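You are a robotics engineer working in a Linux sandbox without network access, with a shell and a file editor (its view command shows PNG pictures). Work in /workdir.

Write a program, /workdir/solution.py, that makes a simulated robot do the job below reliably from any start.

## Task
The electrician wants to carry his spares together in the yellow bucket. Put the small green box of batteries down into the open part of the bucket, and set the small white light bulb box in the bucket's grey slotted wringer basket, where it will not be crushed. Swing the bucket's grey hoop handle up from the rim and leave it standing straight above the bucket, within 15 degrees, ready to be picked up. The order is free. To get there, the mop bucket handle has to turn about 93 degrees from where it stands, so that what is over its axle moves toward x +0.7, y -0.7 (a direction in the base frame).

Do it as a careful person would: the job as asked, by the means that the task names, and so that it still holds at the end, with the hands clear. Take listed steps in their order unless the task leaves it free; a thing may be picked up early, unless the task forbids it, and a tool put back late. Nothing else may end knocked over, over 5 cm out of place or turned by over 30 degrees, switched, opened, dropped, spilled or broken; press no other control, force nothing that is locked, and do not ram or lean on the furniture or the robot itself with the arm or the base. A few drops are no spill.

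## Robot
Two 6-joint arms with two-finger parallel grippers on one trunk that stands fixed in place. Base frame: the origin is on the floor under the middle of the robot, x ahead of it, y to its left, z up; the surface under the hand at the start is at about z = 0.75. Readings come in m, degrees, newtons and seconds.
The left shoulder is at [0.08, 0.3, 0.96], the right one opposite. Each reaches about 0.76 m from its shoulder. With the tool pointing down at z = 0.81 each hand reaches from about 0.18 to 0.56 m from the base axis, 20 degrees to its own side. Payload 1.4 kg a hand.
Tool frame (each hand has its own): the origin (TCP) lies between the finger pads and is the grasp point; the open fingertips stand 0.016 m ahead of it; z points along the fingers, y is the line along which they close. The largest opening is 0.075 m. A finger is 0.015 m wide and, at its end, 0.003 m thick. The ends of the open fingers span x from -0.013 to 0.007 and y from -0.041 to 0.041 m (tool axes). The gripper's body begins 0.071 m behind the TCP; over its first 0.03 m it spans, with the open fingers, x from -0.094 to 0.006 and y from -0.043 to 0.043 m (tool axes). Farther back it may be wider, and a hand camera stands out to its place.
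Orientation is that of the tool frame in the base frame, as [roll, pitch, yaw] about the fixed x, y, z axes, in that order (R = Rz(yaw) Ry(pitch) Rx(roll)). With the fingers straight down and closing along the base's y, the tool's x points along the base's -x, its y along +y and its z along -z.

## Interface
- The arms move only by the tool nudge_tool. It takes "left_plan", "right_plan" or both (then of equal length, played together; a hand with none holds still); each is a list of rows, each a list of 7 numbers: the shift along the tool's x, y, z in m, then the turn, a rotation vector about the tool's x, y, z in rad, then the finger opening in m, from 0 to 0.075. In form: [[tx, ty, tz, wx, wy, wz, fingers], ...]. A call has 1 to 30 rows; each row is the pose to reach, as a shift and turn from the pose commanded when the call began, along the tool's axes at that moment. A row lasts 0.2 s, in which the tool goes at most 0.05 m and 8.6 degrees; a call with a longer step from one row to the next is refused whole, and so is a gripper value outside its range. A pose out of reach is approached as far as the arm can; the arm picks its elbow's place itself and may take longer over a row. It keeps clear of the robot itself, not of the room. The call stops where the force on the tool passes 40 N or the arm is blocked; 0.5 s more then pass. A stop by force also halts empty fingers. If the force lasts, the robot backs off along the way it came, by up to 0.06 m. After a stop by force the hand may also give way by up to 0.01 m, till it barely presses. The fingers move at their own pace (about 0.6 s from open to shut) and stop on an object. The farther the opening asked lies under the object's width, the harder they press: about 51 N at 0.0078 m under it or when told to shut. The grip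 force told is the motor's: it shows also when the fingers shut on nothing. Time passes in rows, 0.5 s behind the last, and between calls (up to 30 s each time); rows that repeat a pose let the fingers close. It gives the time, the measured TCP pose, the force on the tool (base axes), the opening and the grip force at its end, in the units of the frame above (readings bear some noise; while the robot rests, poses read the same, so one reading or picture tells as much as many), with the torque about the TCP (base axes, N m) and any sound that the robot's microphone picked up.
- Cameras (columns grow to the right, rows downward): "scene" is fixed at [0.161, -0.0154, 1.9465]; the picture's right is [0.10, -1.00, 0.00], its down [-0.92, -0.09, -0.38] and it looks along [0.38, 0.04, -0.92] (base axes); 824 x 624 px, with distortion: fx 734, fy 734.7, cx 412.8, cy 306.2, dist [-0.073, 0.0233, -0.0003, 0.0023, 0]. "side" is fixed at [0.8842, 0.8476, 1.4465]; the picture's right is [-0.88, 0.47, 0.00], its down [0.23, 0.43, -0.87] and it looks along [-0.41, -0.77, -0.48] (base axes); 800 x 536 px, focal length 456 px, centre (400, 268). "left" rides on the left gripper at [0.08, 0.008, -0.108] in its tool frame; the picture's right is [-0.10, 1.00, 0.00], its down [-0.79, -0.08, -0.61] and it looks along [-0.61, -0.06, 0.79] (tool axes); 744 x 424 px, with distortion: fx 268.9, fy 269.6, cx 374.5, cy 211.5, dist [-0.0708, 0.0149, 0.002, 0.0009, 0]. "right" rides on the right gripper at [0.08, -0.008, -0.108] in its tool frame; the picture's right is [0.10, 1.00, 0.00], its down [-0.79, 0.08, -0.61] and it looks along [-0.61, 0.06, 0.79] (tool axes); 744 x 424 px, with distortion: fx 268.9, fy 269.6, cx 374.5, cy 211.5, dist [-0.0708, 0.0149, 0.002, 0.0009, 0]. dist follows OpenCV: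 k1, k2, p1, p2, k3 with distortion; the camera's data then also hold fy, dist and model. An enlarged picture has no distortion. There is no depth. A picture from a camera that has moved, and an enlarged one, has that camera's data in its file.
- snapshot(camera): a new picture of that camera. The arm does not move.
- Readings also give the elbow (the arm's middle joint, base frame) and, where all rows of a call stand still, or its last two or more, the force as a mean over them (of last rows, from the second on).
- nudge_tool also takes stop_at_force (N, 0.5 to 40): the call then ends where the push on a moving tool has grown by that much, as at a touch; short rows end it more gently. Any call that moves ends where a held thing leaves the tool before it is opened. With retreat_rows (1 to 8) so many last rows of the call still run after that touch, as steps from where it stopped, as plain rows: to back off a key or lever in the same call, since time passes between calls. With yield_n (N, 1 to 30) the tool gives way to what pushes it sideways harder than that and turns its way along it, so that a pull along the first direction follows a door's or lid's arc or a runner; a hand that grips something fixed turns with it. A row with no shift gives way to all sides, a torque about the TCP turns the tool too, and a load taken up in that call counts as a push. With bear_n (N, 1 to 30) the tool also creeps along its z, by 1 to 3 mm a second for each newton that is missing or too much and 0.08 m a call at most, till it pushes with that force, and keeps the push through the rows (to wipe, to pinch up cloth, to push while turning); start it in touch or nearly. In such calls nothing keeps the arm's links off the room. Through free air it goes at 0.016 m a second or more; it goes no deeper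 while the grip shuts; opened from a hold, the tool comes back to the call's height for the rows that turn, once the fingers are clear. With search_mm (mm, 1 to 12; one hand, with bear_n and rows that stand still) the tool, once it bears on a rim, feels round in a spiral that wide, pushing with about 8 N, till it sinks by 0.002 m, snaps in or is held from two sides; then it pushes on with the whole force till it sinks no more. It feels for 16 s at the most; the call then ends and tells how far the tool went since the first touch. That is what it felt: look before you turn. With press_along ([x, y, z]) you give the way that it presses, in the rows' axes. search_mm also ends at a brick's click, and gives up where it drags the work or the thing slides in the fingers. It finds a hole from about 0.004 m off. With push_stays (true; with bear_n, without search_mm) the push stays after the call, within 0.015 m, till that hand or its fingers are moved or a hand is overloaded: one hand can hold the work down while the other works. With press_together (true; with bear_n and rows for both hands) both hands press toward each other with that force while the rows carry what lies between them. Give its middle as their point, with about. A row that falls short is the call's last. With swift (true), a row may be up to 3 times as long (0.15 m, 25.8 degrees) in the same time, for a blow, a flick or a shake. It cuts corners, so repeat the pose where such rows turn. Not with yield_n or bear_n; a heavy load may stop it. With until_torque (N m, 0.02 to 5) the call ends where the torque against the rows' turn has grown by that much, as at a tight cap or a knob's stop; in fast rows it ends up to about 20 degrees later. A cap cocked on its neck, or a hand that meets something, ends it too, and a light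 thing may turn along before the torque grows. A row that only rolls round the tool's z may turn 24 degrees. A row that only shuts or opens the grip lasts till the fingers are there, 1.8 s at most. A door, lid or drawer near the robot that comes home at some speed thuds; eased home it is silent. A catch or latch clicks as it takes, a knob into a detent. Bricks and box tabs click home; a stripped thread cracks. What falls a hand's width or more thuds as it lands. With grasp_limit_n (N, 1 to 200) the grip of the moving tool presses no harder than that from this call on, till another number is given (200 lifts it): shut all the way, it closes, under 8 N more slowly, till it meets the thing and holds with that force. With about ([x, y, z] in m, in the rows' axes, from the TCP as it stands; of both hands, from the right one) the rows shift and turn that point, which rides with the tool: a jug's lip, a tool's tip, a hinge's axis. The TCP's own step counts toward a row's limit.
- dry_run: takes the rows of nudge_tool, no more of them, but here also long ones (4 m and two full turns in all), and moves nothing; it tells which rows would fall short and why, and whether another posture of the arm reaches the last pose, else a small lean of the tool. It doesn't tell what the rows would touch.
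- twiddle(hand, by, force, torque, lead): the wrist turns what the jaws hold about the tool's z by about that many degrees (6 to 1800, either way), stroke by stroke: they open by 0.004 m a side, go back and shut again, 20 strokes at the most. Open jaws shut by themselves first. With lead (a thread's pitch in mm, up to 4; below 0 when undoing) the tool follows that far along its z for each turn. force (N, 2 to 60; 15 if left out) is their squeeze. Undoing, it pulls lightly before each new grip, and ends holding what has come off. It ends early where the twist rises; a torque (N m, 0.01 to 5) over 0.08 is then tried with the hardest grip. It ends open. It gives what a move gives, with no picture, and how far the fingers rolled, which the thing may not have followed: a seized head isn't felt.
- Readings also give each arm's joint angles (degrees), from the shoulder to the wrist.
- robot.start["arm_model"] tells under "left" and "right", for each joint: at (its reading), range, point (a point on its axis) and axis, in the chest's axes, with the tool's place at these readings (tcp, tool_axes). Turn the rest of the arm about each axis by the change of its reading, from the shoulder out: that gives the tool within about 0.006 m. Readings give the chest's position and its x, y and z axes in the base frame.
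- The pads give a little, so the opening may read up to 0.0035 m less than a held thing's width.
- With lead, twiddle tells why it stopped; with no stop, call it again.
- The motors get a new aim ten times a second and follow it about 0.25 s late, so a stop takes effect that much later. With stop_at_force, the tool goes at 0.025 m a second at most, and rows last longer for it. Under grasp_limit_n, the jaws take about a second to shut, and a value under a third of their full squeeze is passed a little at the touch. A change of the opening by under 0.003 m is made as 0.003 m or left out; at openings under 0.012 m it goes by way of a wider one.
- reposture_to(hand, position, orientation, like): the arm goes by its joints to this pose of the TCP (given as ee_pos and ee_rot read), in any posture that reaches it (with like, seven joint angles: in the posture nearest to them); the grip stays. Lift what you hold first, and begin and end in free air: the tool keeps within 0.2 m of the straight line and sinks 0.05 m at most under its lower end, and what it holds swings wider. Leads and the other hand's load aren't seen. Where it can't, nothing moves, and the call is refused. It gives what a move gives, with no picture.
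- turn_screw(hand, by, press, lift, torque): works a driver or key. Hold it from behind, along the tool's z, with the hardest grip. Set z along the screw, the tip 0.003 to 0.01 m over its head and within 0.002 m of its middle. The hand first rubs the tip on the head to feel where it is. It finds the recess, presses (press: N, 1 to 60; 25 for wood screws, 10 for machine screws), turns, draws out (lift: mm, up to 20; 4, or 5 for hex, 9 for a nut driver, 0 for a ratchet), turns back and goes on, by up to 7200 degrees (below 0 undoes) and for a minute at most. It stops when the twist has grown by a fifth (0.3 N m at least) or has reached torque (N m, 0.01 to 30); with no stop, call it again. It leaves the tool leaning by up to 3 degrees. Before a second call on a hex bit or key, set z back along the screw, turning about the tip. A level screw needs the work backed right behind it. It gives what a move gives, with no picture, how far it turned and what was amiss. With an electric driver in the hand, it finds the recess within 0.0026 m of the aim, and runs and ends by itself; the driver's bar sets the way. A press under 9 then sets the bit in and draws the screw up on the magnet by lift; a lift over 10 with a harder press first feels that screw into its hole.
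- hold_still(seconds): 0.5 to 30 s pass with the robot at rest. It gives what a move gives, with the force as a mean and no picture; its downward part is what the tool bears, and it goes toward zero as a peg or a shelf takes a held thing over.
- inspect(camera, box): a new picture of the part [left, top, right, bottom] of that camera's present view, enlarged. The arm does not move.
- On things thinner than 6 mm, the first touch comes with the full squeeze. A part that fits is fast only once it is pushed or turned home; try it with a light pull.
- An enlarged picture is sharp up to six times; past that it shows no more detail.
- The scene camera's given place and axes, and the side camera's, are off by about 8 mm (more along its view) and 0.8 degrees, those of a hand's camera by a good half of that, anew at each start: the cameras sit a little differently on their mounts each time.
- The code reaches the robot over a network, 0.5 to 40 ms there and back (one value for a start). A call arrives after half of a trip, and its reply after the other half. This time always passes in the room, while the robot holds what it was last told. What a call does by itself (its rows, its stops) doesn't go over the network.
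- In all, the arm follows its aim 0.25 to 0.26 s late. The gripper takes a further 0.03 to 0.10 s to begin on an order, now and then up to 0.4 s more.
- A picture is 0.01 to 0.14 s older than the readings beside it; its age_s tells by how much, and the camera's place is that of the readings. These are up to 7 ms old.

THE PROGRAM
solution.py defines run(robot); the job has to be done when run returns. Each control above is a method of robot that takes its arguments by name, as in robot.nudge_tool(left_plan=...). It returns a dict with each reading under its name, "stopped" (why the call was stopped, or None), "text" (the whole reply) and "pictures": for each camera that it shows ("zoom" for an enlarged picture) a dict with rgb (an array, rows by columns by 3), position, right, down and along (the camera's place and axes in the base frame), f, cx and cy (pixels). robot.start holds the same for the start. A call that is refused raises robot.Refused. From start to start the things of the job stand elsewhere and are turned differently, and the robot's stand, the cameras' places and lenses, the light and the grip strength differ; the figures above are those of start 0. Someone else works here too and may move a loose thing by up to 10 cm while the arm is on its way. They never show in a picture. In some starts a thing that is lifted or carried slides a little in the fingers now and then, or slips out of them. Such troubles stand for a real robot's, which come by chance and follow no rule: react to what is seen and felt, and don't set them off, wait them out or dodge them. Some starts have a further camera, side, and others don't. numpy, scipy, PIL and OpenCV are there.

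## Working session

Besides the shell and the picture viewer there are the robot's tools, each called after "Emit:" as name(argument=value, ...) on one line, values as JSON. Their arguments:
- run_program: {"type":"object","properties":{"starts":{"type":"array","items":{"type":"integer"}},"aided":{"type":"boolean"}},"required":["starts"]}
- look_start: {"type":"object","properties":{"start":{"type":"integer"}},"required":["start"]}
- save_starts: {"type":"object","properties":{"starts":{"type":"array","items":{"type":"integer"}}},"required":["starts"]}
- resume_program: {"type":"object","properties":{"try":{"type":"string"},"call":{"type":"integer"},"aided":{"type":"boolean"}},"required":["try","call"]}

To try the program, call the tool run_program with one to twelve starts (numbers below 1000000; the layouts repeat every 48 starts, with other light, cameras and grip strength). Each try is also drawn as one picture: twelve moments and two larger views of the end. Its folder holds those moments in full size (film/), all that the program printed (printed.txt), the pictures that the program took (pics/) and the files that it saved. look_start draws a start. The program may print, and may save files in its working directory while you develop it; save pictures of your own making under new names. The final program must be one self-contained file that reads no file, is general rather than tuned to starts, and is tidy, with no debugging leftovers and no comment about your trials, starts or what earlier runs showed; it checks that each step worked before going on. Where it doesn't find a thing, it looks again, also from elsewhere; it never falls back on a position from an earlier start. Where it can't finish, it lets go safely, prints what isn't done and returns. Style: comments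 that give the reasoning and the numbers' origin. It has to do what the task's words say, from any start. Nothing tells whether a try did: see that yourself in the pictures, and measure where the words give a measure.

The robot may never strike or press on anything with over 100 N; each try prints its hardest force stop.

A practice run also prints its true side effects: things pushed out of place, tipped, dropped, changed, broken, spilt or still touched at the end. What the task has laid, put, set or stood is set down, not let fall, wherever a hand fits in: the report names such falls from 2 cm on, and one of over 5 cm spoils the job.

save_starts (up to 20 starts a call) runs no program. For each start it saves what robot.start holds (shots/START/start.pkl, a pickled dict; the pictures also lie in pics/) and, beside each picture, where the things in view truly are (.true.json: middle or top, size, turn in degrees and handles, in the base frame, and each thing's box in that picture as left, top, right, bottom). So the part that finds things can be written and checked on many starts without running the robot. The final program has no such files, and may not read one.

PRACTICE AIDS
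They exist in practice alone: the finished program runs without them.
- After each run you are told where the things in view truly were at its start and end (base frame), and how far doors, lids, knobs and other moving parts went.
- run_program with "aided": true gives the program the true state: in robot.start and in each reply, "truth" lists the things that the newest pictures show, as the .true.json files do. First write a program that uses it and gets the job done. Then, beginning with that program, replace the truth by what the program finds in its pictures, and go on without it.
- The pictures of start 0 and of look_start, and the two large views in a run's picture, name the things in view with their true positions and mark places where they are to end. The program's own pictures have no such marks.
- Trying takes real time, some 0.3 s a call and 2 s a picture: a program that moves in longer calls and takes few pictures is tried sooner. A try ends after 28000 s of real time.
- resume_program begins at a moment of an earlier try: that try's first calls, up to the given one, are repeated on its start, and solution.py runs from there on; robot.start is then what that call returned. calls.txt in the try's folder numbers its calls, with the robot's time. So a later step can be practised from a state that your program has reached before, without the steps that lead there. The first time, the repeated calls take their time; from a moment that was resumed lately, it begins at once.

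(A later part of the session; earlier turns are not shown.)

```bash
cd /workdir/dev; cat path1.py; echo ----; cat gen1.py; echo ----; cat opt2.py; echo ----; cat opt3.py; echo ---; cat common.py; ls ../runs ../runs/010_start0
```

```text
# q [24. 59. 54. 65. 73. 82.] tcp [0.045 0.046 0.83 ] z [-0.23  0.18 -0.96] x [-0.61  0.74  0.29] clr [10, 12, 22, 13, 11, 25] box uv 0.040 0.050 low 0.756
# q [23. 58. 54. 67. 70. 84.] tcp [0.041 0.051 0.85 ] z [-0.27  0.21 -0.94] x [-0.63  0.71  0.33] clr [13, 15, 20, 14, 15, 35] box uv 0.035 0.055 low 0.777
# q [23. 56. 53. 71. 68. 82.] tcp [0.044 0.057 0.87 ] z [-0.28  0.24 -0.93] x [-0.61  0.71  0.36] clr [12, 13, 14, 14, 27, 48] box uv 0.037 0.063 low 0.799
# q [23. 55. 52. 73. 67. 78.] tcp [0.048 0.059 0.89 ] z [-0.3   0.25 -0.92] x [-0.55  0.75  0.38] clr [10, 12, 12, 14, 42, 63] box uv 0.041 0.064 low 0.818
# q [22. 52. 51. 73. 67. 69.] tcp [0.055 0.057 0.91 ] z [-0.32  0.21 -0.92] x [-0.42  0.84  0.34] clr [10, 12, 11, 21, 64, 82] box uv 0.046 0.061 low 0.836
# q [22. 49. 52. 70. 68. 50.] tcp [0.061 0.049 0.93 ] z [-0.39  0.12 -0.91] x [-0.11  0.98  0.18] clr [14, 18, 14, 40, 90, 105] box uv 0.050 0.051 low 0.853
# q [21. 45. 53. 69. 67. 45.] tcp [0.067 0.049 0.95 ] z [-0.42  0.1  -0.9 ] x [-0.03  0.99  0.12] clr [13, 34, 14, 63, 112, 124] box uv 0.055 0.050 low 0.872
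# q [22. 42. 54. 68. 71. 42.] tcp [0.073 0.043 0.97 ] z [-0.42  0.01 -0.91] x [0.01 1.   0.01] clr [16, 46, 19, 88, 138, 147] box uv 0.062 0.041 low 0.891
# q [19. 42. 48. 65. 79. 38.] tcp [ 0.084 -0.013  0.99 ] z [-0.41 -0.21 -0.89] x [-0.01  0.97 -0.22] clr [26, 34, 28, 117, 160, 166] box uv 0.073 -0.020 low 0.912
# q [20. 41. 45. 70. 82. 38.] tcp [ 0.095 -0.007  1.01 ] z [-0.36 -0.24 -0.9 ] x [-0.02  0.97 -0.25] clr [30, 55, 34, 140, 184, 187] box uv 0.085 -0.016 low 0.932
# q [19. 39. 43. 73. 82. 38.] tcp [ 0.104 -0.005  1.03 ] z [-0.36 -0.25 -0.9 ] x [-0.03  0.96 -0.26] clr [30, 75, 31, 159, 203, 204] box uv 0.094 -0.014 low 0.953
# q [19. 37. 41. 74. 82. 37.] tcp [ 0.109 -0.002  1.05 ] z [-0.38 -0.28 -0.88] x [-0.03  0.96 -0.29] clr [30, 93, 31, 179, 221, 220] box uv 0.099 -0.012 low 0.973
# q [19. 36. 39. 75. 83. 37.] tcp [ 0.114 -0.003  1.07 ] z [-0.39 -0.31 -0.87] x [-0.04  0.95 -0.32] clr [42, 108, 30, 199, 238, 236] box uv 0.103 -0.013 low 0.994
# q [18. 35. 37. 76. 83. 36.] tcp [ 0.122 -0.006  1.09 ] z [-0.4  -0.35 -0.85] x [-0.05  0.93 -0.36] clr [57, 123, 30, 219, 255, 251] box uv 0.111 -0.017 low 1.015
# q [18. 34. 35. 76. 84. 36.] tcp [ 0.122 -0.009  1.11 ] z [-0.43 -0.4  -0.81] x [-0.07  0.91 -0.41] clr [73, 134, 30, 237, 270, 263] box uv 0.111 -0.022 low 1.037
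PATH= [[0.1224, -0.0089, 1.11, 0.6809, 0.6649, -0.3068, -0.0061], [0.1223, -0.0055, 1.09, 0.6876, 0.6707, -0.2776, -0.0131], [0.1141, -0.0028, 1.07, 0.6939, 0.6719, -0.2578, -0.0247], [0.1095, -0.0019, 1.05, 0.695, 0.6777, -0.2379, -0.0329], [0.1042, -0.0046, 1.03, 0.6957, 0.6814, -0.2244, -0.0368], [0.0946, -0.0069, 1.01, 0.6982, 0.6808, -0.2174, -0.0423], [0.084, -0.0126, 0.99, 0.6992, 0.6748, -0.2262, -0.0678], [0.0733, 0.043, 0.97, 0.6941, 0.6875, -0.1479, -0.1538], [0.0668, 0.0492, 0.95, 0.6688, 0.71, -0.1107, -0.1907], [0.0607, 0.0493, 0.93, 0.6395, 0.7402, -0.0813, -0.1909], [0.0545, 0.0573, 0.91, 0.5016, 0.8424, 0.0081, -0.1968], [0.048, 0.0592, 0.89, 0.4335, 0.8795, 0.0452, -0.1912], [0.0435, 0.0574, 0.87, 0.4062, 0.8943, 0.0529, -0.1798], [0.0406, 0.0507, 0.85, 0.3997, 0.9006, 0.0412, -0.1656], [0.045, 0.0461, 0.83, 0.4151, 0.8978, 0.0342, -0.1431]]
----
from opt3 import *
setbox(60); B0=np.array([.6,-.024]); turn=63
yaw=np.radians(45+turn); B=B0-.065*U[:2]+.065*np.array([np.cos(yaw),np.sin(yaw)])
q=level(np.array([24,58,55,52,83,55+turn/2]),B,yaw,.83,None,.04); out=[]
for z in np.arange(.83,1.12,.02):
    q=level(q,B,yaw,z,.002,.04 if z<.84 else None); T,R,k=fk(q)
    out.append([*(rz(np.array(-yaw))@(T-[*B,0])).round(4).tolist(),*Rot.from_matrix(rz(np.array(-yaw))@R).as_quat().round(4).tolist()])
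    print('#',report(q,B,yaw)[1])
print('PATH=',out[::-1])
----
from kin import *
from scipy.optimize import differential_evolution as de
import sys
def handv(w):
    P=[box((-.094,.006),(-.044,.044),(-.09,-.071),.03),cyl(2,[-.044,0,0],.029,-.197,-.09,10,.02),box((-.094,-.07),(-.015,.015),(-.115,-.1),.05)]
    for s in(1,-1):
        for z,x0,th in[(.016,-.013,.003),(-.06,-.094,.024)]:
            for x in (x0,.007): P.append([[x,s*(w/2+th),z]])
    c=box((-.011,.011),(-.011,.011),(-.011,.011),.03)@ry(np.radians(-37.7)).T+[.0885,.008,-.119]
    P+= [c,box((-.0,.075),(.0,.009),(-.128,-.12),.015)]
    return np.vstack(P)
H=handv(.048); 
BOX=box((-.03,.03),(-.02,.02),(-.012,.068),.08)
M5=np.vstack([cyl(0,[0,0,0],.029,-.088,-.03,10,.02),box((-.088,-.03),(-.016,.016),(-.045,-.044),.05)])
M4=cyl(1,[0,0,0],.034,-.045,.045,12,.02)
FA=box((.0,.028),(-.03,.03),(-.12,-.03),.02)
def dist(P,B,yaw,inside):
    c,s=np.cos(yaw)[:,None],np.sin(yaw)[:,None]
    dx=P[...,0]-B[:,0,None]; dy=P[...,1]-B[:,1,None]; u=dx*c+dy*s; v=-dx*s+dy*c; z=P[...,2]
    zz=np.clip(z,.75,1.02); a=.158+(zz-.75)*.075; b=.112+(zz-.75)*.066
    k=np.hypot(u/a,v/b); g=np.hypot(u/a**2,v/b**2)/np.maximum(k,1e-9); e=(k-1)/np.maximum(g,1e-9)
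    dr=np.where(inside,-e,np.abs(e-.005)-.005); dz=z-1.02
    wall=np.where(dz>0,np.hypot((np.abs(e-.005)-.005).clip(0),dz),np.maximum(dr,dz))
    r=np.hypot(u+.065,v); rb=.066+(np.clip(z,.903,1.04)-.903)*(.108-.066)/.137+np.where(z>1.025,.005,0)
    dz=np.maximum(z-1.04,.903-z); dr=r-rb
    bask=np.hypot(dr.clip(0),dz.clip(0))+np.minimum(np.maximum(dr,dz),0)
    return np.minimum(wall,bask),u,v
def evalq(q,B,yaw):
    T,R,k=fk(q)
    tf=lambda o,R,P:o[:,None]+P@R.transpose(0,2,1)
    P=np.concatenate([tf(T,R,H),tf(T,R,BOX),tf(k['X'],k['R4'],M5),tf(k['W'],k['R4'],M4),tf(k['W'],k['R3'],FA)],1)
    ins=np.arange(P.shape[1])<len(H)+len(BOX)+len(M5)+len(M4)
    d,u,v=dist(P,B,yaw,ins)
    return d,T,R,u,v
if __name__=='__main__':
  B0=np.array([float(sys.argv[1]),float(sys.argv[2])]); zt=float(sys.argv[3])
  for turn in (0,30,45,60,75,90,110,130):
    best=[]
    for rl in ((-116,-30),(30,116)):
      def cost(x):
        x=x.T; q=x[:,:6]; B=B0+x[:,6:7]*U[:2]+x[:,7:8]*V[:2]
        d,T,R,u,v=evalq(q,B,np.full(len(q),np.radians(45+turn)))
        return -d.min(1)+np.abs(T[:,2]-zt)*1.0
      r=de(cost,[(10,45),(30,80),(30,110),(-10,86),(50,130),rl,(-.1,.02),(0,.07)],seed=1,maxiter=260,popsize=12,tol=1e-5,polish=False,vectorized=True,updating='deferred',mutation=(.4,.8),recombination=.95)
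      x=r.x; B=B0+x[6]*U[:2]+x[7]*V[:2]; d,T,R,u,v=evalq(x[None,:6],B[None],np.radians([45+turn]))
      print('turn',turn,'clear %.1f mm'%(d.min()*1000),'q',x[:6].round(0),'shift',x[6:].round(3),'z %.3f'%T[0,2],'tilt %.0f'%np.degrees(np.arccos(-R[0,2,2])),'tip uv',u[0,len(H):len(H)+8].mean().round(3),v[0,len(H):len(H)+8].mean().round(3),flush=True)
----
import opt2
from opt2 import *
from scipy.optimize import minimize
def setbox(tg,along=-.025,up=.012):
    R=ry(np.radians(180-tg)); opt2.BOX=(box((-.04,.04),(-.02,.02),(-.03,.03),.03)-[along,0,up])@R
def level(q0,B,yaw,z,trust,umin=None):
    def f(q):
        d,T,R,u,v=evalq(q,np.repeat(B[None],len(q),0),np.full(len(q),yaw))
        c=-np.log(np.exp(-d/.001).sum(1))*.001
        ub=u[:,len(H):len(H)+len(opt2.BOX)].mean(1)
        pen=np.abs(T[:,2]-z)+(0 if umin is None else (umin-ub).clip(0)*.5)+(32-q[:,2]).clip(0)*.002+(q[:,3]-84).clip(0)*.002+(np.abs(q[:,5])-114).clip(0)*.002
        return -np.minimum(c,.03)+pen+(0 if trust is None else trust*(((q-q0)/[5,8,15,15,8,15])**2).sum(1))
    rng=np.random.default_rng(0); m=q0.copy(); C=np.diag(np.array([2,3,6,6,4,8.])**2)*(3 if trust is None else 1)
    for it in range(45 if trust is None else 28):
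        X=rng.multivariate_normal(m,C,120); c=f(X); E=X[np.argsort(c)[:18]]
        C=.5*C+.5*(E-m).T@(E-m)/len(E); m=E.mean(0)
    return m
def report(q,B,yaw):
    d,T,R,u,v=evalq(q[None],B[None],np.array([yaw])); n=np.cumsum([0,len(H)-30,30,len(opt2.BOX),len(M5),len(M4),len(FA)])
    Rb=rz(np.array(-yaw))@R[0]; Tb=rz(np.array(-yaw))@(T[0]-[*B,0])
    return d.min(),'q %s tcp %s z %s x %s clr %s box uv %.3f %.3f low %.3f'%(q.round(0),Tb.round(3),Rb[:,2].round(2),Rb[:,0].round(2),[int(d[0,a:b].min()*1000) for a,b in zip(n,n[1:])],u[0,n[2]:n[3]].mean(),v[0,n[2]:n[3]].mean(),(T[0]+opt2.BOX@R[0].T)[:,2].min())
if __name__=='__main__':
    setbox(60)
    B0=np.array([float(sys.argv[1]),float(sys.argv[2])])
    for turn in map(float,sys.argv[3].split(',')):
        yaw=np.radians(45+turn); B=B0-.065*U[:2]+.065*np.array([np.cos(yaw),np.sin(yaw)])
        q=level(np.array([24,58,55,52,83,55+turn/2]),B,yaw,.83,None,.04); out=[]
        for z in np.arange(.83,1.12,.03):
            q=level(q,B,yaw,z,.001,.04 if z<.84 else None); out.append(report(q,B,yaw))
        print('turn',turn,'min',[round(o[0]*1000) for o in out])
        if len(sys.argv)>4:
            for o in out: print('  ',o[1])
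---
import pickle, json, numpy as np, cv2, glob, os
def load(s):
    st=pickle.load(open(f'/workdir/shots/{s}/start.pkl','rb'))
    tr={}
    for cam in ('side','left','right','scene'):
        p=f'/workdir/shots/{s}/pics/000_{cam}.true.json'
        if os.path.exists(p):
            for t in json.load(open(p))['things']:
                n=t['name']
                if 'top' in t and n=='mop bucket': n='goal'
                tr[n]=t
    return st,tr
def tile(ims,cols):
    h=max(i.shape[0] for i in ims); w=max(i.shape[1] for i in ims)
    rows=(len(ims)+cols-1)//cols
    out=np.zeros((rows*h,cols*w,3),np.uint8)
    for k,i in enumerate(ims):
        out[(k//cols)*h:(k//cols)*h+i.shape[0],(k%cols)*w:(k%cols)*w+i.shape[1]]=i
    return out
def save(p,rgb): cv2.imwrite(p,np.ascontiguousarray(rgb[:,:,::-1]))
def proj(c,P):
    P=np.asarray(P,float)-np.asarray(c['position'])
    z=P@np.asarray(c['along']); x=P@np.asarray(c['right'])/z; y=P@np.asarray(c['down'])/z
    if c.get('dist') is not None:
        k1,k2,p1,p2,k3=c['dist']; r=x*x+y*y; g=1+k1*r+k2*r*r+k3*r**3
        x,y=x*g+2*p1*x*y+p2*(r+2*x*x), y*g+p1*(r+2*y*y)+2*p2*x*y
    return np.stack([c['f']*x+c['cx'],c.get('fy',c['f'])*y+c['cy']],-1)
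def ray(c,uv):
    uv=np.asarray(uv,float)
    xd=(uv[...,0]-c['cx'])/c['f']; yd=(uv[...,1]-c['cy'])/c.get('fy',c['f']); x,y=xd,yd
    if c.get('dist') is not None:
        k1,k2,p1,p2,k3=c['dist']
        for _ in range(12):
            r=x*x+y*y; g=1+k1*r+k2*r*r+k3*r**3
            x,y=(xd-2*p1*x*y-p2*(r+2*x*x))/g,(yd-p1*(r+2*y*y)-2*p2*x*y)/g
    return x[...,None]*np.asarray(c['right'])+y[...,None]*np.asarray(c['down'])+np.asarray(c['along'])
def onz(c,uv,z):
    d=ray(c,uv); p=np.asarray(c['position']); return p+d*((z-p[2])/d[...,2])[...,None]
def ortho(c,o,ex,ey,hx,hy,res=0.001,grid=0.05):
    a=np.arange(-hx,hx,res); b=np.arange(hy,-hy,-res)
    A,B=np.meshgrid(a,b)
    uv=proj(c,np.asarray(o)+A[...,None]*np.asarray(ex)+B[...,None]*np.asarray(ey)).astype(np.float32)
    im=cv2.remap(c['rgb'],uv[...,0],uv[...,1],cv2.INTER_CUBIC)
    if grid:
        for x in np.arange(-10,11)*grid:
            for y in np.arange(-10,11)*grid:
                cv2.drawMarker(im,(int(round((x+hx)/res)),int(round((hy-y)/res))),(255,0,0) if x==0 or y==0 else (0,255,255),cv2.MARKER_CROSS,5)
    return im
def gam(im,g=0.6): return (255*(im/255.)**g).astype(np.uint8)
U=np.array([.7071,.7071,0]); V=np.array([-.7071,.7071,0])
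from scipy.spatial.transform import Rotation as Rot
def pose(r,h): return np.array(r[h+'_ee_pos']),Rot.from_euler('xyz',r[h+'_ee_rot'],degrees=True).as_matrix()
def lastrun(n=1): return sorted(glob.glob('/workdir/runs/*'))[-n]
../runs:
004_start0
005_start0
006_start41
007_start41
008_start44
009_start41
010_start0
011_start18
011_start22

../runs/010_start0:
calls.txt
film
film.png
pics
printed.txt
shot_a.pkl
shot_b.pkl
shot_deep.pkl
shot_grip114.pkl
shot_grip45.pkl
shot_in0.pkl
shot_in12.pkl
shot_in14.pkl
shot_in3.pkl
shot_in6.pkl
shot_in9.pkl
shot_pre114.pkl
shot_pre45.pkl
shot_swung45.pkl
solution.py
```

View /workdir/start0/pics/000_scene.png

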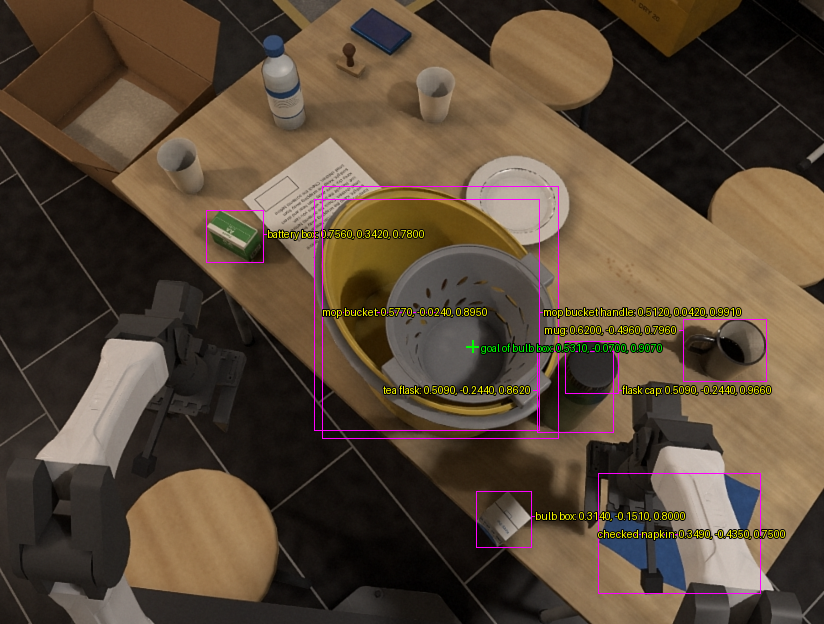

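View /workdir/start0/pics/000_side.png

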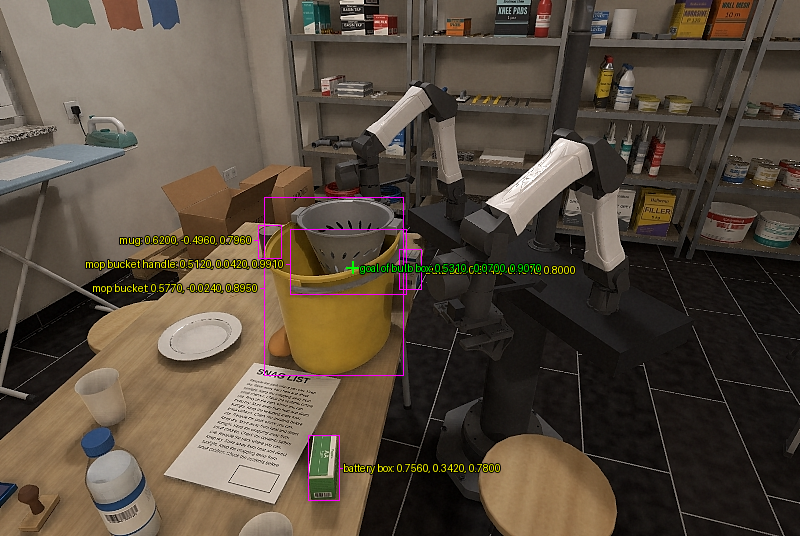

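```bash
cd /workdir/runs; cat 010_start0/printed.txt | cut -c1-260; sed -n '/^def run/,$p' 010_start0/solution.py; for r in 004_start0 005_start0 006_start41 007_start41 008_start44 009_start41; do echo == $r; tail -4 $r/printed.txt | cut -c1-250; done
```

```text
repost t 1.0 p [0.3968 0.3029 0.9807] err [-0.1  0.3 -4.6] rot [-0.   0.6  0. ] F [1.2, 0.8, -0.9] w 0.0751 0.1 q [-0.3 24.9 74.  81.5 90.4 -0.3]  
joint t 3.5 p [0.5636 0.2982 1.1476] err [ 0.5 -1.8 -7.9] rot [-0.   1.2  0.3] F [4.3, 1.0, 3.5] w 0.0751 0.1 q [ 0.3 20.6 55.2 50.4 90.5  0.3]  
joint t 5.7 p [0.6497 0.1374 1.0868] err [-2.8  3.4  4.2] rot [-0.1 -0.1  0.5] F [-11.9, 2.5, -5.9] w 0.0551 0.1 q [14.4 42.4 38.9 40.6 85.7 -2.6]  
settle t 6.3 p [0.6532 0.1337 1.0807] err [-2.2  3.2  2.3] rot [-0.1  0.1  0.5] F [-13.0, 3.2, -6.7] w 0.0551 0.1 q [14.6 43.9 37.5 40.8 85.3 -2.8]  
SHOT pre45 ([0.577, -0.024, 0.895], -135.0, 0) 93.0
line t 8.1 p [0.6693 0.1279 1.0206] err [-1.4  2.9 10.9] rot [-0.4 -0.9  0.4] F [6.7, -1.6, 3.1] w 0.0551 0.1 q [14.8 43.  53.9 24.3 85.4 -2.7]  
settle t 8.8 p [0.6692 0.1275 1.0118] err [-0.6  2.3 10.7] rot [-0.4 -0.8  0.2] F [4.2, -0.3, 2.3] w 0.0551 0.1 q [14.8 43.8 54.  24.4 85.5 -2.9]  
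grip t 9.9 p [0.6678 0.1233 1.0078] err [-2.  -1.9  6.7] rot [-1.  -0.2 -0.8] F [-3.6, 1.5, 0.2] w 0.0159 50.7 q [14.9 44.1 54.  24.5 84.2 -2.8]  
SHOT grip45 ([0.578, -0.023, 0.895], -135.0, 0) 93.0
swing t 12.4 p [0.5507 0.1478 1.0095] err [  8.8 -20.2   8.4] rot [-5.3 -2.5 -3.2] F [8.3, -3.6, 1.6] w 0.0141 50.9 q [ 23.4  15.9  97.3  10.7 115.   22.4]  
swing t 14.9 p [0.4252 0.1201 1.0169] err [ 14.3 -15.3  15.8] rot [-5.8 -6.1  0.3] F [-0.7, 3.5, 0.3] w 0.0129 50.8 q [ 43.   18.   85.2  65.7 147.9  86.9]  
SHOT swung45 ([0.536, -0.014, 0.895], -63.0, 0) 93.0
grip t 16.0 p [0.4139 0.1326 1.0118] err [ 3.  -2.8 10.7] rot [-1.  -2.4 -0. ] F [-1.5, 0.0, 2.4] w 0.05 0.0 q [ 43.1  18.6  85.6  70.2 148.8  86.2]  
line t 17.3 p [0.4106 0.137  1.0775] err [-0.3  1.6 -3.6] rot [ 0.3 -0.8 -0.2] F [-2.8, 4.2, -3.6] w 0.05 0.0 q [ 42.9  20.9  67.2  87.8 148.7  85.5]  {'left hand out of reach, approached as far as the arm can': 'row 4 (row 4: joint 4 at its end (1 is at the s
SHOT a ([0.524, -0.002, 0.895], -66.0, 0) 93.0
joint t 20.0 p [0.4808 0.1141 1.0996] err [ -1.5   0.7 -10.4] rot [ 0.5  0.6 -0.2] F [-4.8, -0.2, -4.5] w 0.04 0.0 q [19.5 22.6 55.2 67.3 88.2 42.5]  
settle t 20.7 p [0.4825 0.1141 1.1195] err [-1.4  1.3 -0.9] rot [ 0.  -0.8 -0.3] F [-6.4, 2.1, -4.7] w 0.04 0.1 q [19.3 23.2 50.3 69.4 87.9 42.5]  
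SHOT in0 ([0.524, -0.002, 0.895], -66.0, 0) 93.0
in1 t 21.9 p [0.4795 0.1132 1.0882] err [-0.5  1.9 -2.3] rot [-0.  -0.6 -0.1] F [-4.9, 1.2, -2.7] w 0.04 0.0 q [19.4 23.7 55.5 68.  87.4 42.5]  
in2 t 22.8 p [0.4817 0.106  1.0721] err [1.3 3.6 1. ] rot [ 0.  -1.1 -0. ] F [3.6, 0.0, 3.4] w 0.04 0.0 q [19.8 25.8 55.6 67.8 86.6 42.7]  
in3 t 23.7 p [0.4812 0.1021 1.051 ] err [0.7 5.1 1.5] rot [ 0.2 -0.8  0.1] F [3.5, -0.7, 3.9] w 0.04 0.0 q [20.  27.2 57.8 66.9 86.  43.6]  
SHOT in3 ([0.524, -0.002, 0.895], -66.0, 0) 93.0
in4 t 24.6 p [0.486  0.0975 1.0289] err [ 0.5  5.  -0.4] rot [ 0.1 -0.9  0.1] F [1.2, 1.3, 2.6] w 0.04 0.0 q [20.2 28.8 60.3 64.2 85.7 44. ]  
in5 t 25.5 p [0.4914 0.0888 1.0093] err [-0.2  4.1 -0.9] rot [ 0.2 -0.6 -0.1] F [-3.7, 2.0, -1.2] w 0.04 0.0 q [20.8 31.4 60.6 62.4 85.2 44.2]  
in6 t 26.4 p [0.5013 0.0779 0.9924] err [-0.1  0.1  2. ] rot [ 0.3 -0.8 -0.1] F [-1.1, -0.5, 1.9] w 0.04 0.0 q [20.6 33.  62.9 57.3 82.3 44.1]  
SHOT in6 ([0.524, -0.002, 0.895], -66.0, 0) 93.0
in7 t 27.9 p [0.4582 0.0486 0.9677] err [ 3.2  1.2 -1.3] rot [-0.1 -1.3 -0.3] F [-3.0, 1.9, -0.3] w 0.04 0.1 q [22.5 33.7 68.  59.2 73.2 48.3]  
in8 t 28.8 p [0.4516 0.04   0.9485] err [ 1.3  1.6 -2.2] rot [ 0.2 -1.2 -0.5] F [-4.7, 1.4, -0.2] w 0.04 0.1 q [22.4 36.6 68.6 59.3 69.4 51.9]  
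in9 t 29.7 p [0.4528 0.0341 0.9262] err [-0.8  1.5 -4.9] rot [ 0.  -0.3 -0.3] F [-4.7, 1.7, -1.2] w 0.04 0.1 q [22.7 40.3 67.8 59.6 69.3 57. ]  
SHOT in9 ([0.524, -0.002, 0.895], -66.0, 0) 93.0
in10 t 31.4 p [0.4528 0.0247 0.9098] err [ 2.9  1.  -2.6] rot [ 0.1 -1.  -0.1] F [-4.4, 1.1, 0.6] w 0.04 0.0 q [22.9 44.2 65.6 63.7 68.5 76.2]  
in11 t 32.5 p [0.4511 0.0184 0.89  ] err [ 2.2  1.1 -1.3] rot [ 0.  -0.8 -0.1] F [1.3, 0.6, 0.8] w 0.04 0.1 q [23.4 46.2 67.  62.8 67.9 85.5]  
in12 t 33.4 p [0.4532 0.0165 0.8693] err [ 0.4  2.7 -1.4] rot [-0.3 -0.1 -0.4] F [-4.6, 1.9, -0.3] w 0.04 0.1 q [23.6 48.5 67.4 61.3 68.3 88.9]  
SHOT in12 ([0.524, -0.002, 0.895], -66.0, 0) 93.0
in13 t 34.3 p [0.4618 0.0138 0.8489] err [ 0.8  0.7 -1.8] rot [-0.7 -0.2 -0.3] F [-9.0, 4.1, -0.3] w 0.04 0.1 q [24.  50.8 67.5 57.8 70.1 90.5]  
in14 t 35.2 p [0.4653 0.0182 0.8324] err [ 2.1 -1.8  1.5] rot [-0.8 -0.5  0.2] F [0.8, 1.2, 1.9] w 0.04 0.0 q [24.2 52.2 67.6 56.3 72.8 89.2]  
SHOT in14 ([0.524, -0.002, 0.895], -66.0, 0) 93.0
SHOT deep ([0.524, -0.002, 0.895], -66.0, 0) 93.0
SHOT deep ([0.524, -0.002, 0.895], -66.0, 0) 93.0
out13 t 36.2 p [0.4605 0.0162 0.8345] err [ -0.7   1.7 -15.5] rot [ 0.8  0.2 -0.4] F [5.3, -2.0, -2.0] w 0.04 0.0 q [24.2 52.  68.1 56.9 71.3 90.4]  
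out12 t 37.1 p [0.4528 0.0167 0.8538] err [ -1.1   2.3 -16.2] rot [0.8 0.5 0.1] F [-0.9, -0.6, -0.4] w 0.04 0.0 q [23.8 50.  68.  60.  69.  89.6]  
out11 t 38.0 p [0.4481 0.0177 0.8755] err [ -2.3  -0.1 -14.5] rot [ 0.6  0.6 -0.1] F [-7.1, 0.8, -2.0] w 0.04 0.0 q [23.6 47.8 67.4 62.3 67.9 85.6]  
out10 t 39.1 p [0.4475 0.0233 0.8961] err [ -2.   -1.2 -13.9] rot [ 0.3  0.9 -0.2] F [7.3, -2.9, -1.4] w 0.04 0.0 q [23.1 45.5 66.7 63.1 67.9 76.4]  
out9 t 40.8 p [0.4515 0.0316 0.9181] err [ -2.8  -1.8 -11.9] rot [ 0.   1.2 -0.4] F [1.0, -1.1, 0.6] w 0.04 0.0 q [22.9 41.8 67.  60.1 68.8 57.2]  
out8 t 41.8 p [0.4514 0.039  0.9378] err [ -0.5  -0.  -12.2] rot [ 0.2  1.  -0.2] F [6.8, -3.6, -0.4] w 0.04 0.1 q [22.3 38.7 67.7 60.1 68.7 52.3]  
out7 t 42.7 p [0.4549 0.0481 0.9613] err [-0.   0.6 -8.7] rot [-0.4  0.6 -0.2] F [7.4, -2.5, 0.8] w 0.04 0.1 q [22.4 34.5 68.2 59.7 72.2 48.6]  
out6 t 44.4 p [0.4993 0.0771 0.9797] err [ -2.   -2.8 -10.3] rot [-0.1  1.1 -0.4] F [-2.8, 1.0, -3.3] w 0.04 0.0 q [20.4 34.1 63.8 57.1 81.1 44.1]  
out5 t 45.3 p [0.4914 0.0879 0.9953] err [ -0.4   0.7 -14.7] rot [-0.   1.1 -0.4] F [1.2, 0.0, -2.6] w 0.04 0.0 q [20.6 32.6 61.6 61.7 84.3 44.2]  
out4 t 46.2 p [0.486  0.0942 1.0164] err [  0.2  -0.9 -13.6] rot [ 0.1  1.2 -0.3] F [1.8, -0.6, -0.8] w 0.04 0.0 q [20.3 30.7 59.9 64.6 84.9 44.1]  
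out3 t 47.1 p [0.483  0.0969 1.0367] err [  1.8  -1.9 -13.3] rot [ 0.1  1.1 -0.2] F [-0.7, 0.1, -3.2] w 0.04 0.0 q [20.3 29.  58.1 66.4 85.3 43.9]  
out2 t 48.0 p [0.4806 0.1015 1.0554] err [  0.5  -1.9 -14.6] rot [-0.1  1.1 -0.3] F [0.2, 0.0, -2.2] w 0.04 0.1 q [20.1 26.7 57.8 66.6 85.8 43.1]  
out1 t 48.9 p [0.4816 0.1099 1.0762] err [  2.3  -2.1 -13.8] rot [ 0.   0.8 -0.5] F [-0.8, -0.8, -2.0] w 0.04 0.0 q [19.5 25.  56.1 67.5 86.9 42.5]  
out0 t 49.9 p [0.4824 0.113  1.0975] err [  0.1  -0.4 -12.5] rot [ 0.1  0.8 -0.2] F [6.6, -3.5, 4.1] w 0.04 0.1 q [19.4 23.  55.1 67.  87.7 42.6]  
SHOT b ([0.524, -0.002, 0.895], -66.0, 0) 93.0
joint t 52.2 p [0.4211 0.1232 1.0624] err [ 17.5  -1.9 -20.2] rot [-16.2  11.7  -4.8] F [1.3, -0.3, 2.5] w 0.0551 0.1 q [ 35.5  24.7  57.4  87.7 127.1  77.6]  {'left hand out of reach, approached as far as the arm can': 'row 9 (row 9: joint 4 at its end (1 is 
settle t 53.0 p [0.4185 0.1247 1.0581] err [ 32.4  -2.4 -44.7] rot [-29.7  22.4  -9. ] F [2.3, -1.1, 1.8] w 0.0551 0.1 q [ 36.8  24.5  59.4  87.6 130.1  79.1]  {'left hand out of reach, approached as far as the arm can': 'row 1 (row 1: joint 4 at its end (1 is
SHOT pre114 ([0.524, -0.002, 0.895], -66.0, 0) 93.0
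line t 54.5 p [0.3975 0.1181 1.0128] err [ 15.1 -22.2 -43.9] rot [-29.3  23.   -8.7] F [4.3, -3.5, 3.6] w 0.0551 0.2 q [ 39.5  20.   76.2  78.4 130.4  82.7]  
settle t 55.6 p [0.4135 0.1304 1.0038] err [ 13.9 -29.7 -52.1] rot [-29.9  21.8  -9.1] F [-0.2, 3.0, 1.0] w 0.0551 0.1 q [ 43.1  24.2  79.   79.8 148.   95.1]  
grip t 57.0 p [0.4132 0.1328 1.0034] err [ 13.6 -27.3 -52.5] rot [-29.   22.   -8.9] F [3.0, -2.1, 2.8] w 0.0303 51.3 q [ 43.1  24.3  79.3  80.  148.6  94.9]  
SHOT grip114 ([0.513, -0.008, 0.895], -71.0, 0) 92.8
Traceback (most recent call last):
  File "solution.py", line 101, in run
    swing(B,yaw,B0,yaw0)
    ~~~~~^^^^^^^^^^^^^^^
  File "solution.py", line 85, in swing
    L.play(ps,'swing')
    ~~~~~~^^^^^^^^^^^^
  File "solution.py", line 40, in play
    s.r=s.robot.nudge_tool(**{s.n+'_plan':rows},**kw); s.p,s.R=ch[-1]; s.log(tag)
        ~~~~~~~~~~~~~~~~~~^^^^^^^^^^^^^^^^^^^^^^^^^^^
Refused: row 1 steps farther than a row can; nothing moved
def run(robot):
    L=Arm(robot,'left'); B,yaw=bframe(robot.start); B0,yaw0=B,yaw
    def shot(cam,tag):
        r=robot.snapshot(camera=cam); t=truth(r); b=t.get('mop bucket'); h=t.get('mop bucket handle')
        print('SHOT',tag,b and (b['centre'],b['yaw'],b['tilt']),h and h['now']); pickle.dump((L.r,r),open(f'shot_{tag}.pkl','wb')); return r
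    def swing(B,yaw,B1,yaw1):
        p,R=rimpose(B,yaw); L.w=.055
        L.joint(ik(p+Z*.06-R[:,2]*.02,R)); settle(L,p+Z*.06-R[:,2]*.02,R,1); off=L.p-L.read()[0]; shot('left','pre%d'%np.degrees(yaw))
        L.line(p+off,step=.012); settle(L,p,R,1); L.grip(0); shot('left','grip%d'%np.degrees(yaw))
        off=L.p-p; c0=B+rz(yaw)@[-.065,0,0]; c1=B1+rz(yaw1)@[-.065,0,0]
        for part in (np.linspace(0,.5,11)[1:],np.linspace(.5,1,11)[1:]):
            ps=[]
            for s in part:
                y=yaw+(yaw1-yaw)*s; pp,RR=rimpose(c0+(c1-c0)*s+rz(y)@[.065,0,0],y); ps.append((pp+off,RR))
            L.play(ps,'swing')
        r=shot('side','swung%d'%np.degrees(yaw))
        L.grip(.05); L.line(L.p+Z*.08)
    L.repost(L.p+Z*.1,L.R); L.joint([0,20,55,50,90,0])
    y1=yaw+np.radians(65); swing(B,yaw,B+rz(yaw)@[-.065,0,0]+rz(y1)@[.065,0,0],y1)
    B,yaw=bframe(shot('scene','a')); L.w=.04
    P=[(B+rz(yaw)@x[:3],rz(yaw)@Rot.from_quat(x[3:]).as_matrix()) for x in PATH]
    L.joint(ik(*P[0])); settle(L,*P[0],1); shot('left','in0')
    for k in range(1,len(P)):
        pm,Rm=L.read(); off=(L.p-pm)*.5
        if not L.line(P[k][0]+off,P[k][1],step=.012,turn=4,tag='in%d'%k): break
        if k in (3,6,9,12,14): shot('left','in%d'%k)
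    shot('side','deep'); shot('scene','deep')
    ps=[]
    for j in range(k-1,-1,-1): L.line(*P[j],step=.012,turn=4,tag='out%d'%j)
    B,yaw=bframe(shot('scene','b'))
    swing(B,yaw,B0,yaw0)
    B,yaw=bframe(shot('scene','c'))
    # hoop
    hp=lambda a,r=.143: B+rz(yaw)@[0,r*np.sin(np.radians(a)),.996+r*np.cos(np.radians(a))]
    R=toolR(np.degrees(yaw)-90+10,88,-90); p=hp(93,.151); L.w=.04
    L.joint([0,15,70,20,90,0]); L.joint(ik(p-R[:,2]*.06,R)); settle(L,p-R[:,2]*.06,R,1); shot('left','hoop0')
    off=L.p-L.read()[0]; L.line(p+off,step=.01); settle(L,p,R,1); shot('left','hoop1'); L.grip(0,grasp_limit_n=15); shot('side','hoop1')
    off=L.p-p
    for a0 in (93,62,31):
        L.play([(B*0+hp(a)+off-R[:,2]*.008,R) for a in np.linspace(a0,a0-31,9)[1:]],'hoop'); shot('side','hoop%d'%a0)
    L.grip(.04); L.line(L.p-R[:,2]*.08); shot('left','end'); shot('scene','end')
== 004_start0
{'stopped': None, 'text': "t: 1.7\nleft_ee_pos: [0.3953, 0.3019, 0.9794]\nleft_ee_rot: [179.6, -0.7, -180.0]\nleft_wrist_force: [-2.7, 1.5, -2.6]\nleft_moment: [-0.02, -0.04, -0.1]\nleft_grip_width: 0.0751\nleft_grasp_force: 0.1\nleft_joint angles: [
{'stopped': None, 'text': 't: 2.7\nleft_ee_pos: [0.3954, 0.3019, 0.9796]\nleft_ee_rot: [179.6, -0.6, 179.9]\nleft_wrist_force: [-0.9, 0.2, -2.4]\nleft_mean force: [-0.66, 0.68, -2.0]\nleft_moment: [-0.02, -0.01, -0.02]\nleft_grip_width: 0.0751\nleft_
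{'stopped': None, 'text': 'taken', 'taken': ''} ['left']
['Refused', 'start']
== 005_start0
1.1 [0.4995, 0.447, 0.9917] [147.6, -0.3, 135.9] [146.46072559   0.         135.9819497 ] [-7.2, 24.1, 0.0, 80.2, 49.4, 109.8, -56.1]
3.7 [0.4996, 0.4488, 0.9997] [179.6, 33.6, -134.5] [ 180.           33.53927441 -134.0180503 ] [-15.2, 24.3, 0.0, 73.5, 52.5, 106.6, 26.0]
5.5 [0.4997, 0.4488, 0.9998] [179.7, 33.6, -134.4] [ 180.           33.53927441 -134.0180503 ] [-15.2, 24.3, 0.0, 73.5, 52.5, 106.6, 26.1]
7.8 [0.4997, 0.4489, 0.9998] [179.6, 33.6, -134.5] [ 180.           33.53927441 -134.0180503 ] [-15.2, 24.2, 0.0, 73.6, 52.5, 106.6, 26.1]
== 006_start41
grip t 9.9 p [0.6593 0.3231 0.7963] err [0.3 1.9 4.3] rot [-0.2 -0.5 -0.1] F [-8.1, -0.1, 3.9] w 0.0399 16.0 q [ -3.5  51.9  89.5 -16.6  84.5  -3.6]  
line t 12.1 p [0.6292 0.3211 0.8483] err [ -9.9  -1.1 -23.7] rot [-0.2  3.6 -0.1] F [-0.8, 0.6, -2.9] w 0.0399 16.0 q [-3.3 40.7 93.3 -5.2 84.8 -3.7]  
joint t 14.1 p [0.6099 0.3017 1.0083] err [ -5.4   1.7 -26.9] rot [-0.1  4.  -0.5] F [-3.1, 0.5, -4.9] w 0.0399 16.3 q [-0.4 36.6 56.6 45.8 89.3 -0.6]  
joint t 15.8 p [0.5682 0.1645 1.0999] err [ -2.8   1.4 -21.9] rot [0.9 3.3 0.1] F [3.4, -0.3, -1.3] w 0.0399 15.8 q [14.9 30.6 47.4 55.5 90.  -0.1]  
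== 007_start41
grip t 9.8 p [0.6585 0.3239 0.795 ] err [-0.5  2.7  3. ] rot [-0.2 -0.2 -0. ] F [0.6, 0.0, 1.2] w 0.0399 16.0 q [ -3.5  52.   89.5 -16.4  84.5  -3.6]  
line t 11.2 p [0.6308 0.3207 0.8498] err [ -8.3  -1.5 -22.2] rot [-0.3  3.3 -0.1] F [1.3, 0.7, -3.9] w 0.0399 16.1 q [-3.4 40.7 93.2 -5.4 84.6 -3.6]  
joint t 13.2 p [0.6085 0.3018 1.0095] err [ -6.8   1.8 -25.7] rot [ 0.   3.7 -0.3] F [-0.4, 1.2, -4.9] w 0.0399 16.3 q [-0.3 36.  57.3 45.4 89.6 -0.4]  
joint t 14.9 p [0.5687 0.1646 1.097 ] err [ -2.3   1.5 -24.8] rot [ 1.   3.7 -0.2] F [-3.2, 2.0, -5.6] w 0.0399 16.0 q [14.9 30.9 47.3 55.5 89.8 -0.2]  
== 008_start44
grip t 11.9 p [0.6678 0.3191 0.7964] err [ 0.7 -1.   4.4] rot [ 0.1 -0.3 -0.1] F [-1.9, -0.1, 1.5] w 0.0 40.8 q [ -1.1  53.3  86.5 -15.1  93.1   2.1]  
line t 13.3 p [0.6495 0.3188 0.8668] err [ 2.3  0.5 -5.2] rot [ 0.1 -0.2 -0.1] F [9.4, 1.1, -1.2] w 0.0 40.8 q [-1.1 41.4 90.2 -6.8 93.1  2.1]  
joint t 15.2 p [0.6166 0.3031 1.0258] err [ 1.3  3.1 -9.4] rot [-0.2  0.7  0.6] F [-6.9, -0.4, -4.0] w 0.0 40.6 q [-0.3 35.7 55.7 44.4 90.1  0.4]  
joint t 17.0 p [0.5731 0.1629 1.115 ] err [ 2.1 -0.2 -6.8] rot [ 0.1  0.5 -0. ] F [1.0, -0.3, -2.3] w 0.0 40.9 q [14.9 30.3 46.  54.3 89.9 -0.1]  
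== 009_start41
grip t 21.9 p [0.5825 0.0376 1.0258] err [ -2.8   1.8 -13.2] rot [1.  1.8 0.2] F [-1.7, 0.7, -2.5] w 0.0599 0.0 q [26.7 47.2 35.6 53.1 90.1  0.1]  {'heard': 'thud'}
grip t 23.1 p [0.5841 0.0377 1.0274] err [ -1.2   1.9 -11.6] rot [0.8 1.4 0.2] F [7.3, -4.8, 1.8] w 0.0599 0.0 q [26.6 47.2 35.6 52.8 90.1  0. ]  
joint t 24.4 p [0.5663 0.0463 1.1388] err [ 3.8 -0.9 -7.1] rot [0.4 0.8 0.1] F [4.8, -2.4, 1.6] w 0.0599 0.2 q [26.6 38.1 31.5 54.4 90.   0.1]  
joint t 27.0 p [0.5255 0.297  1.0739] err [ 1.2 -3.  -4.8] rot [ 0.2  0.3 -0.4] F [-5.6, -0.2, -4.5] w 0.0599 0.1 q [ 0.4 25.2 55.8 64.4 90.2 -0.1]  
```

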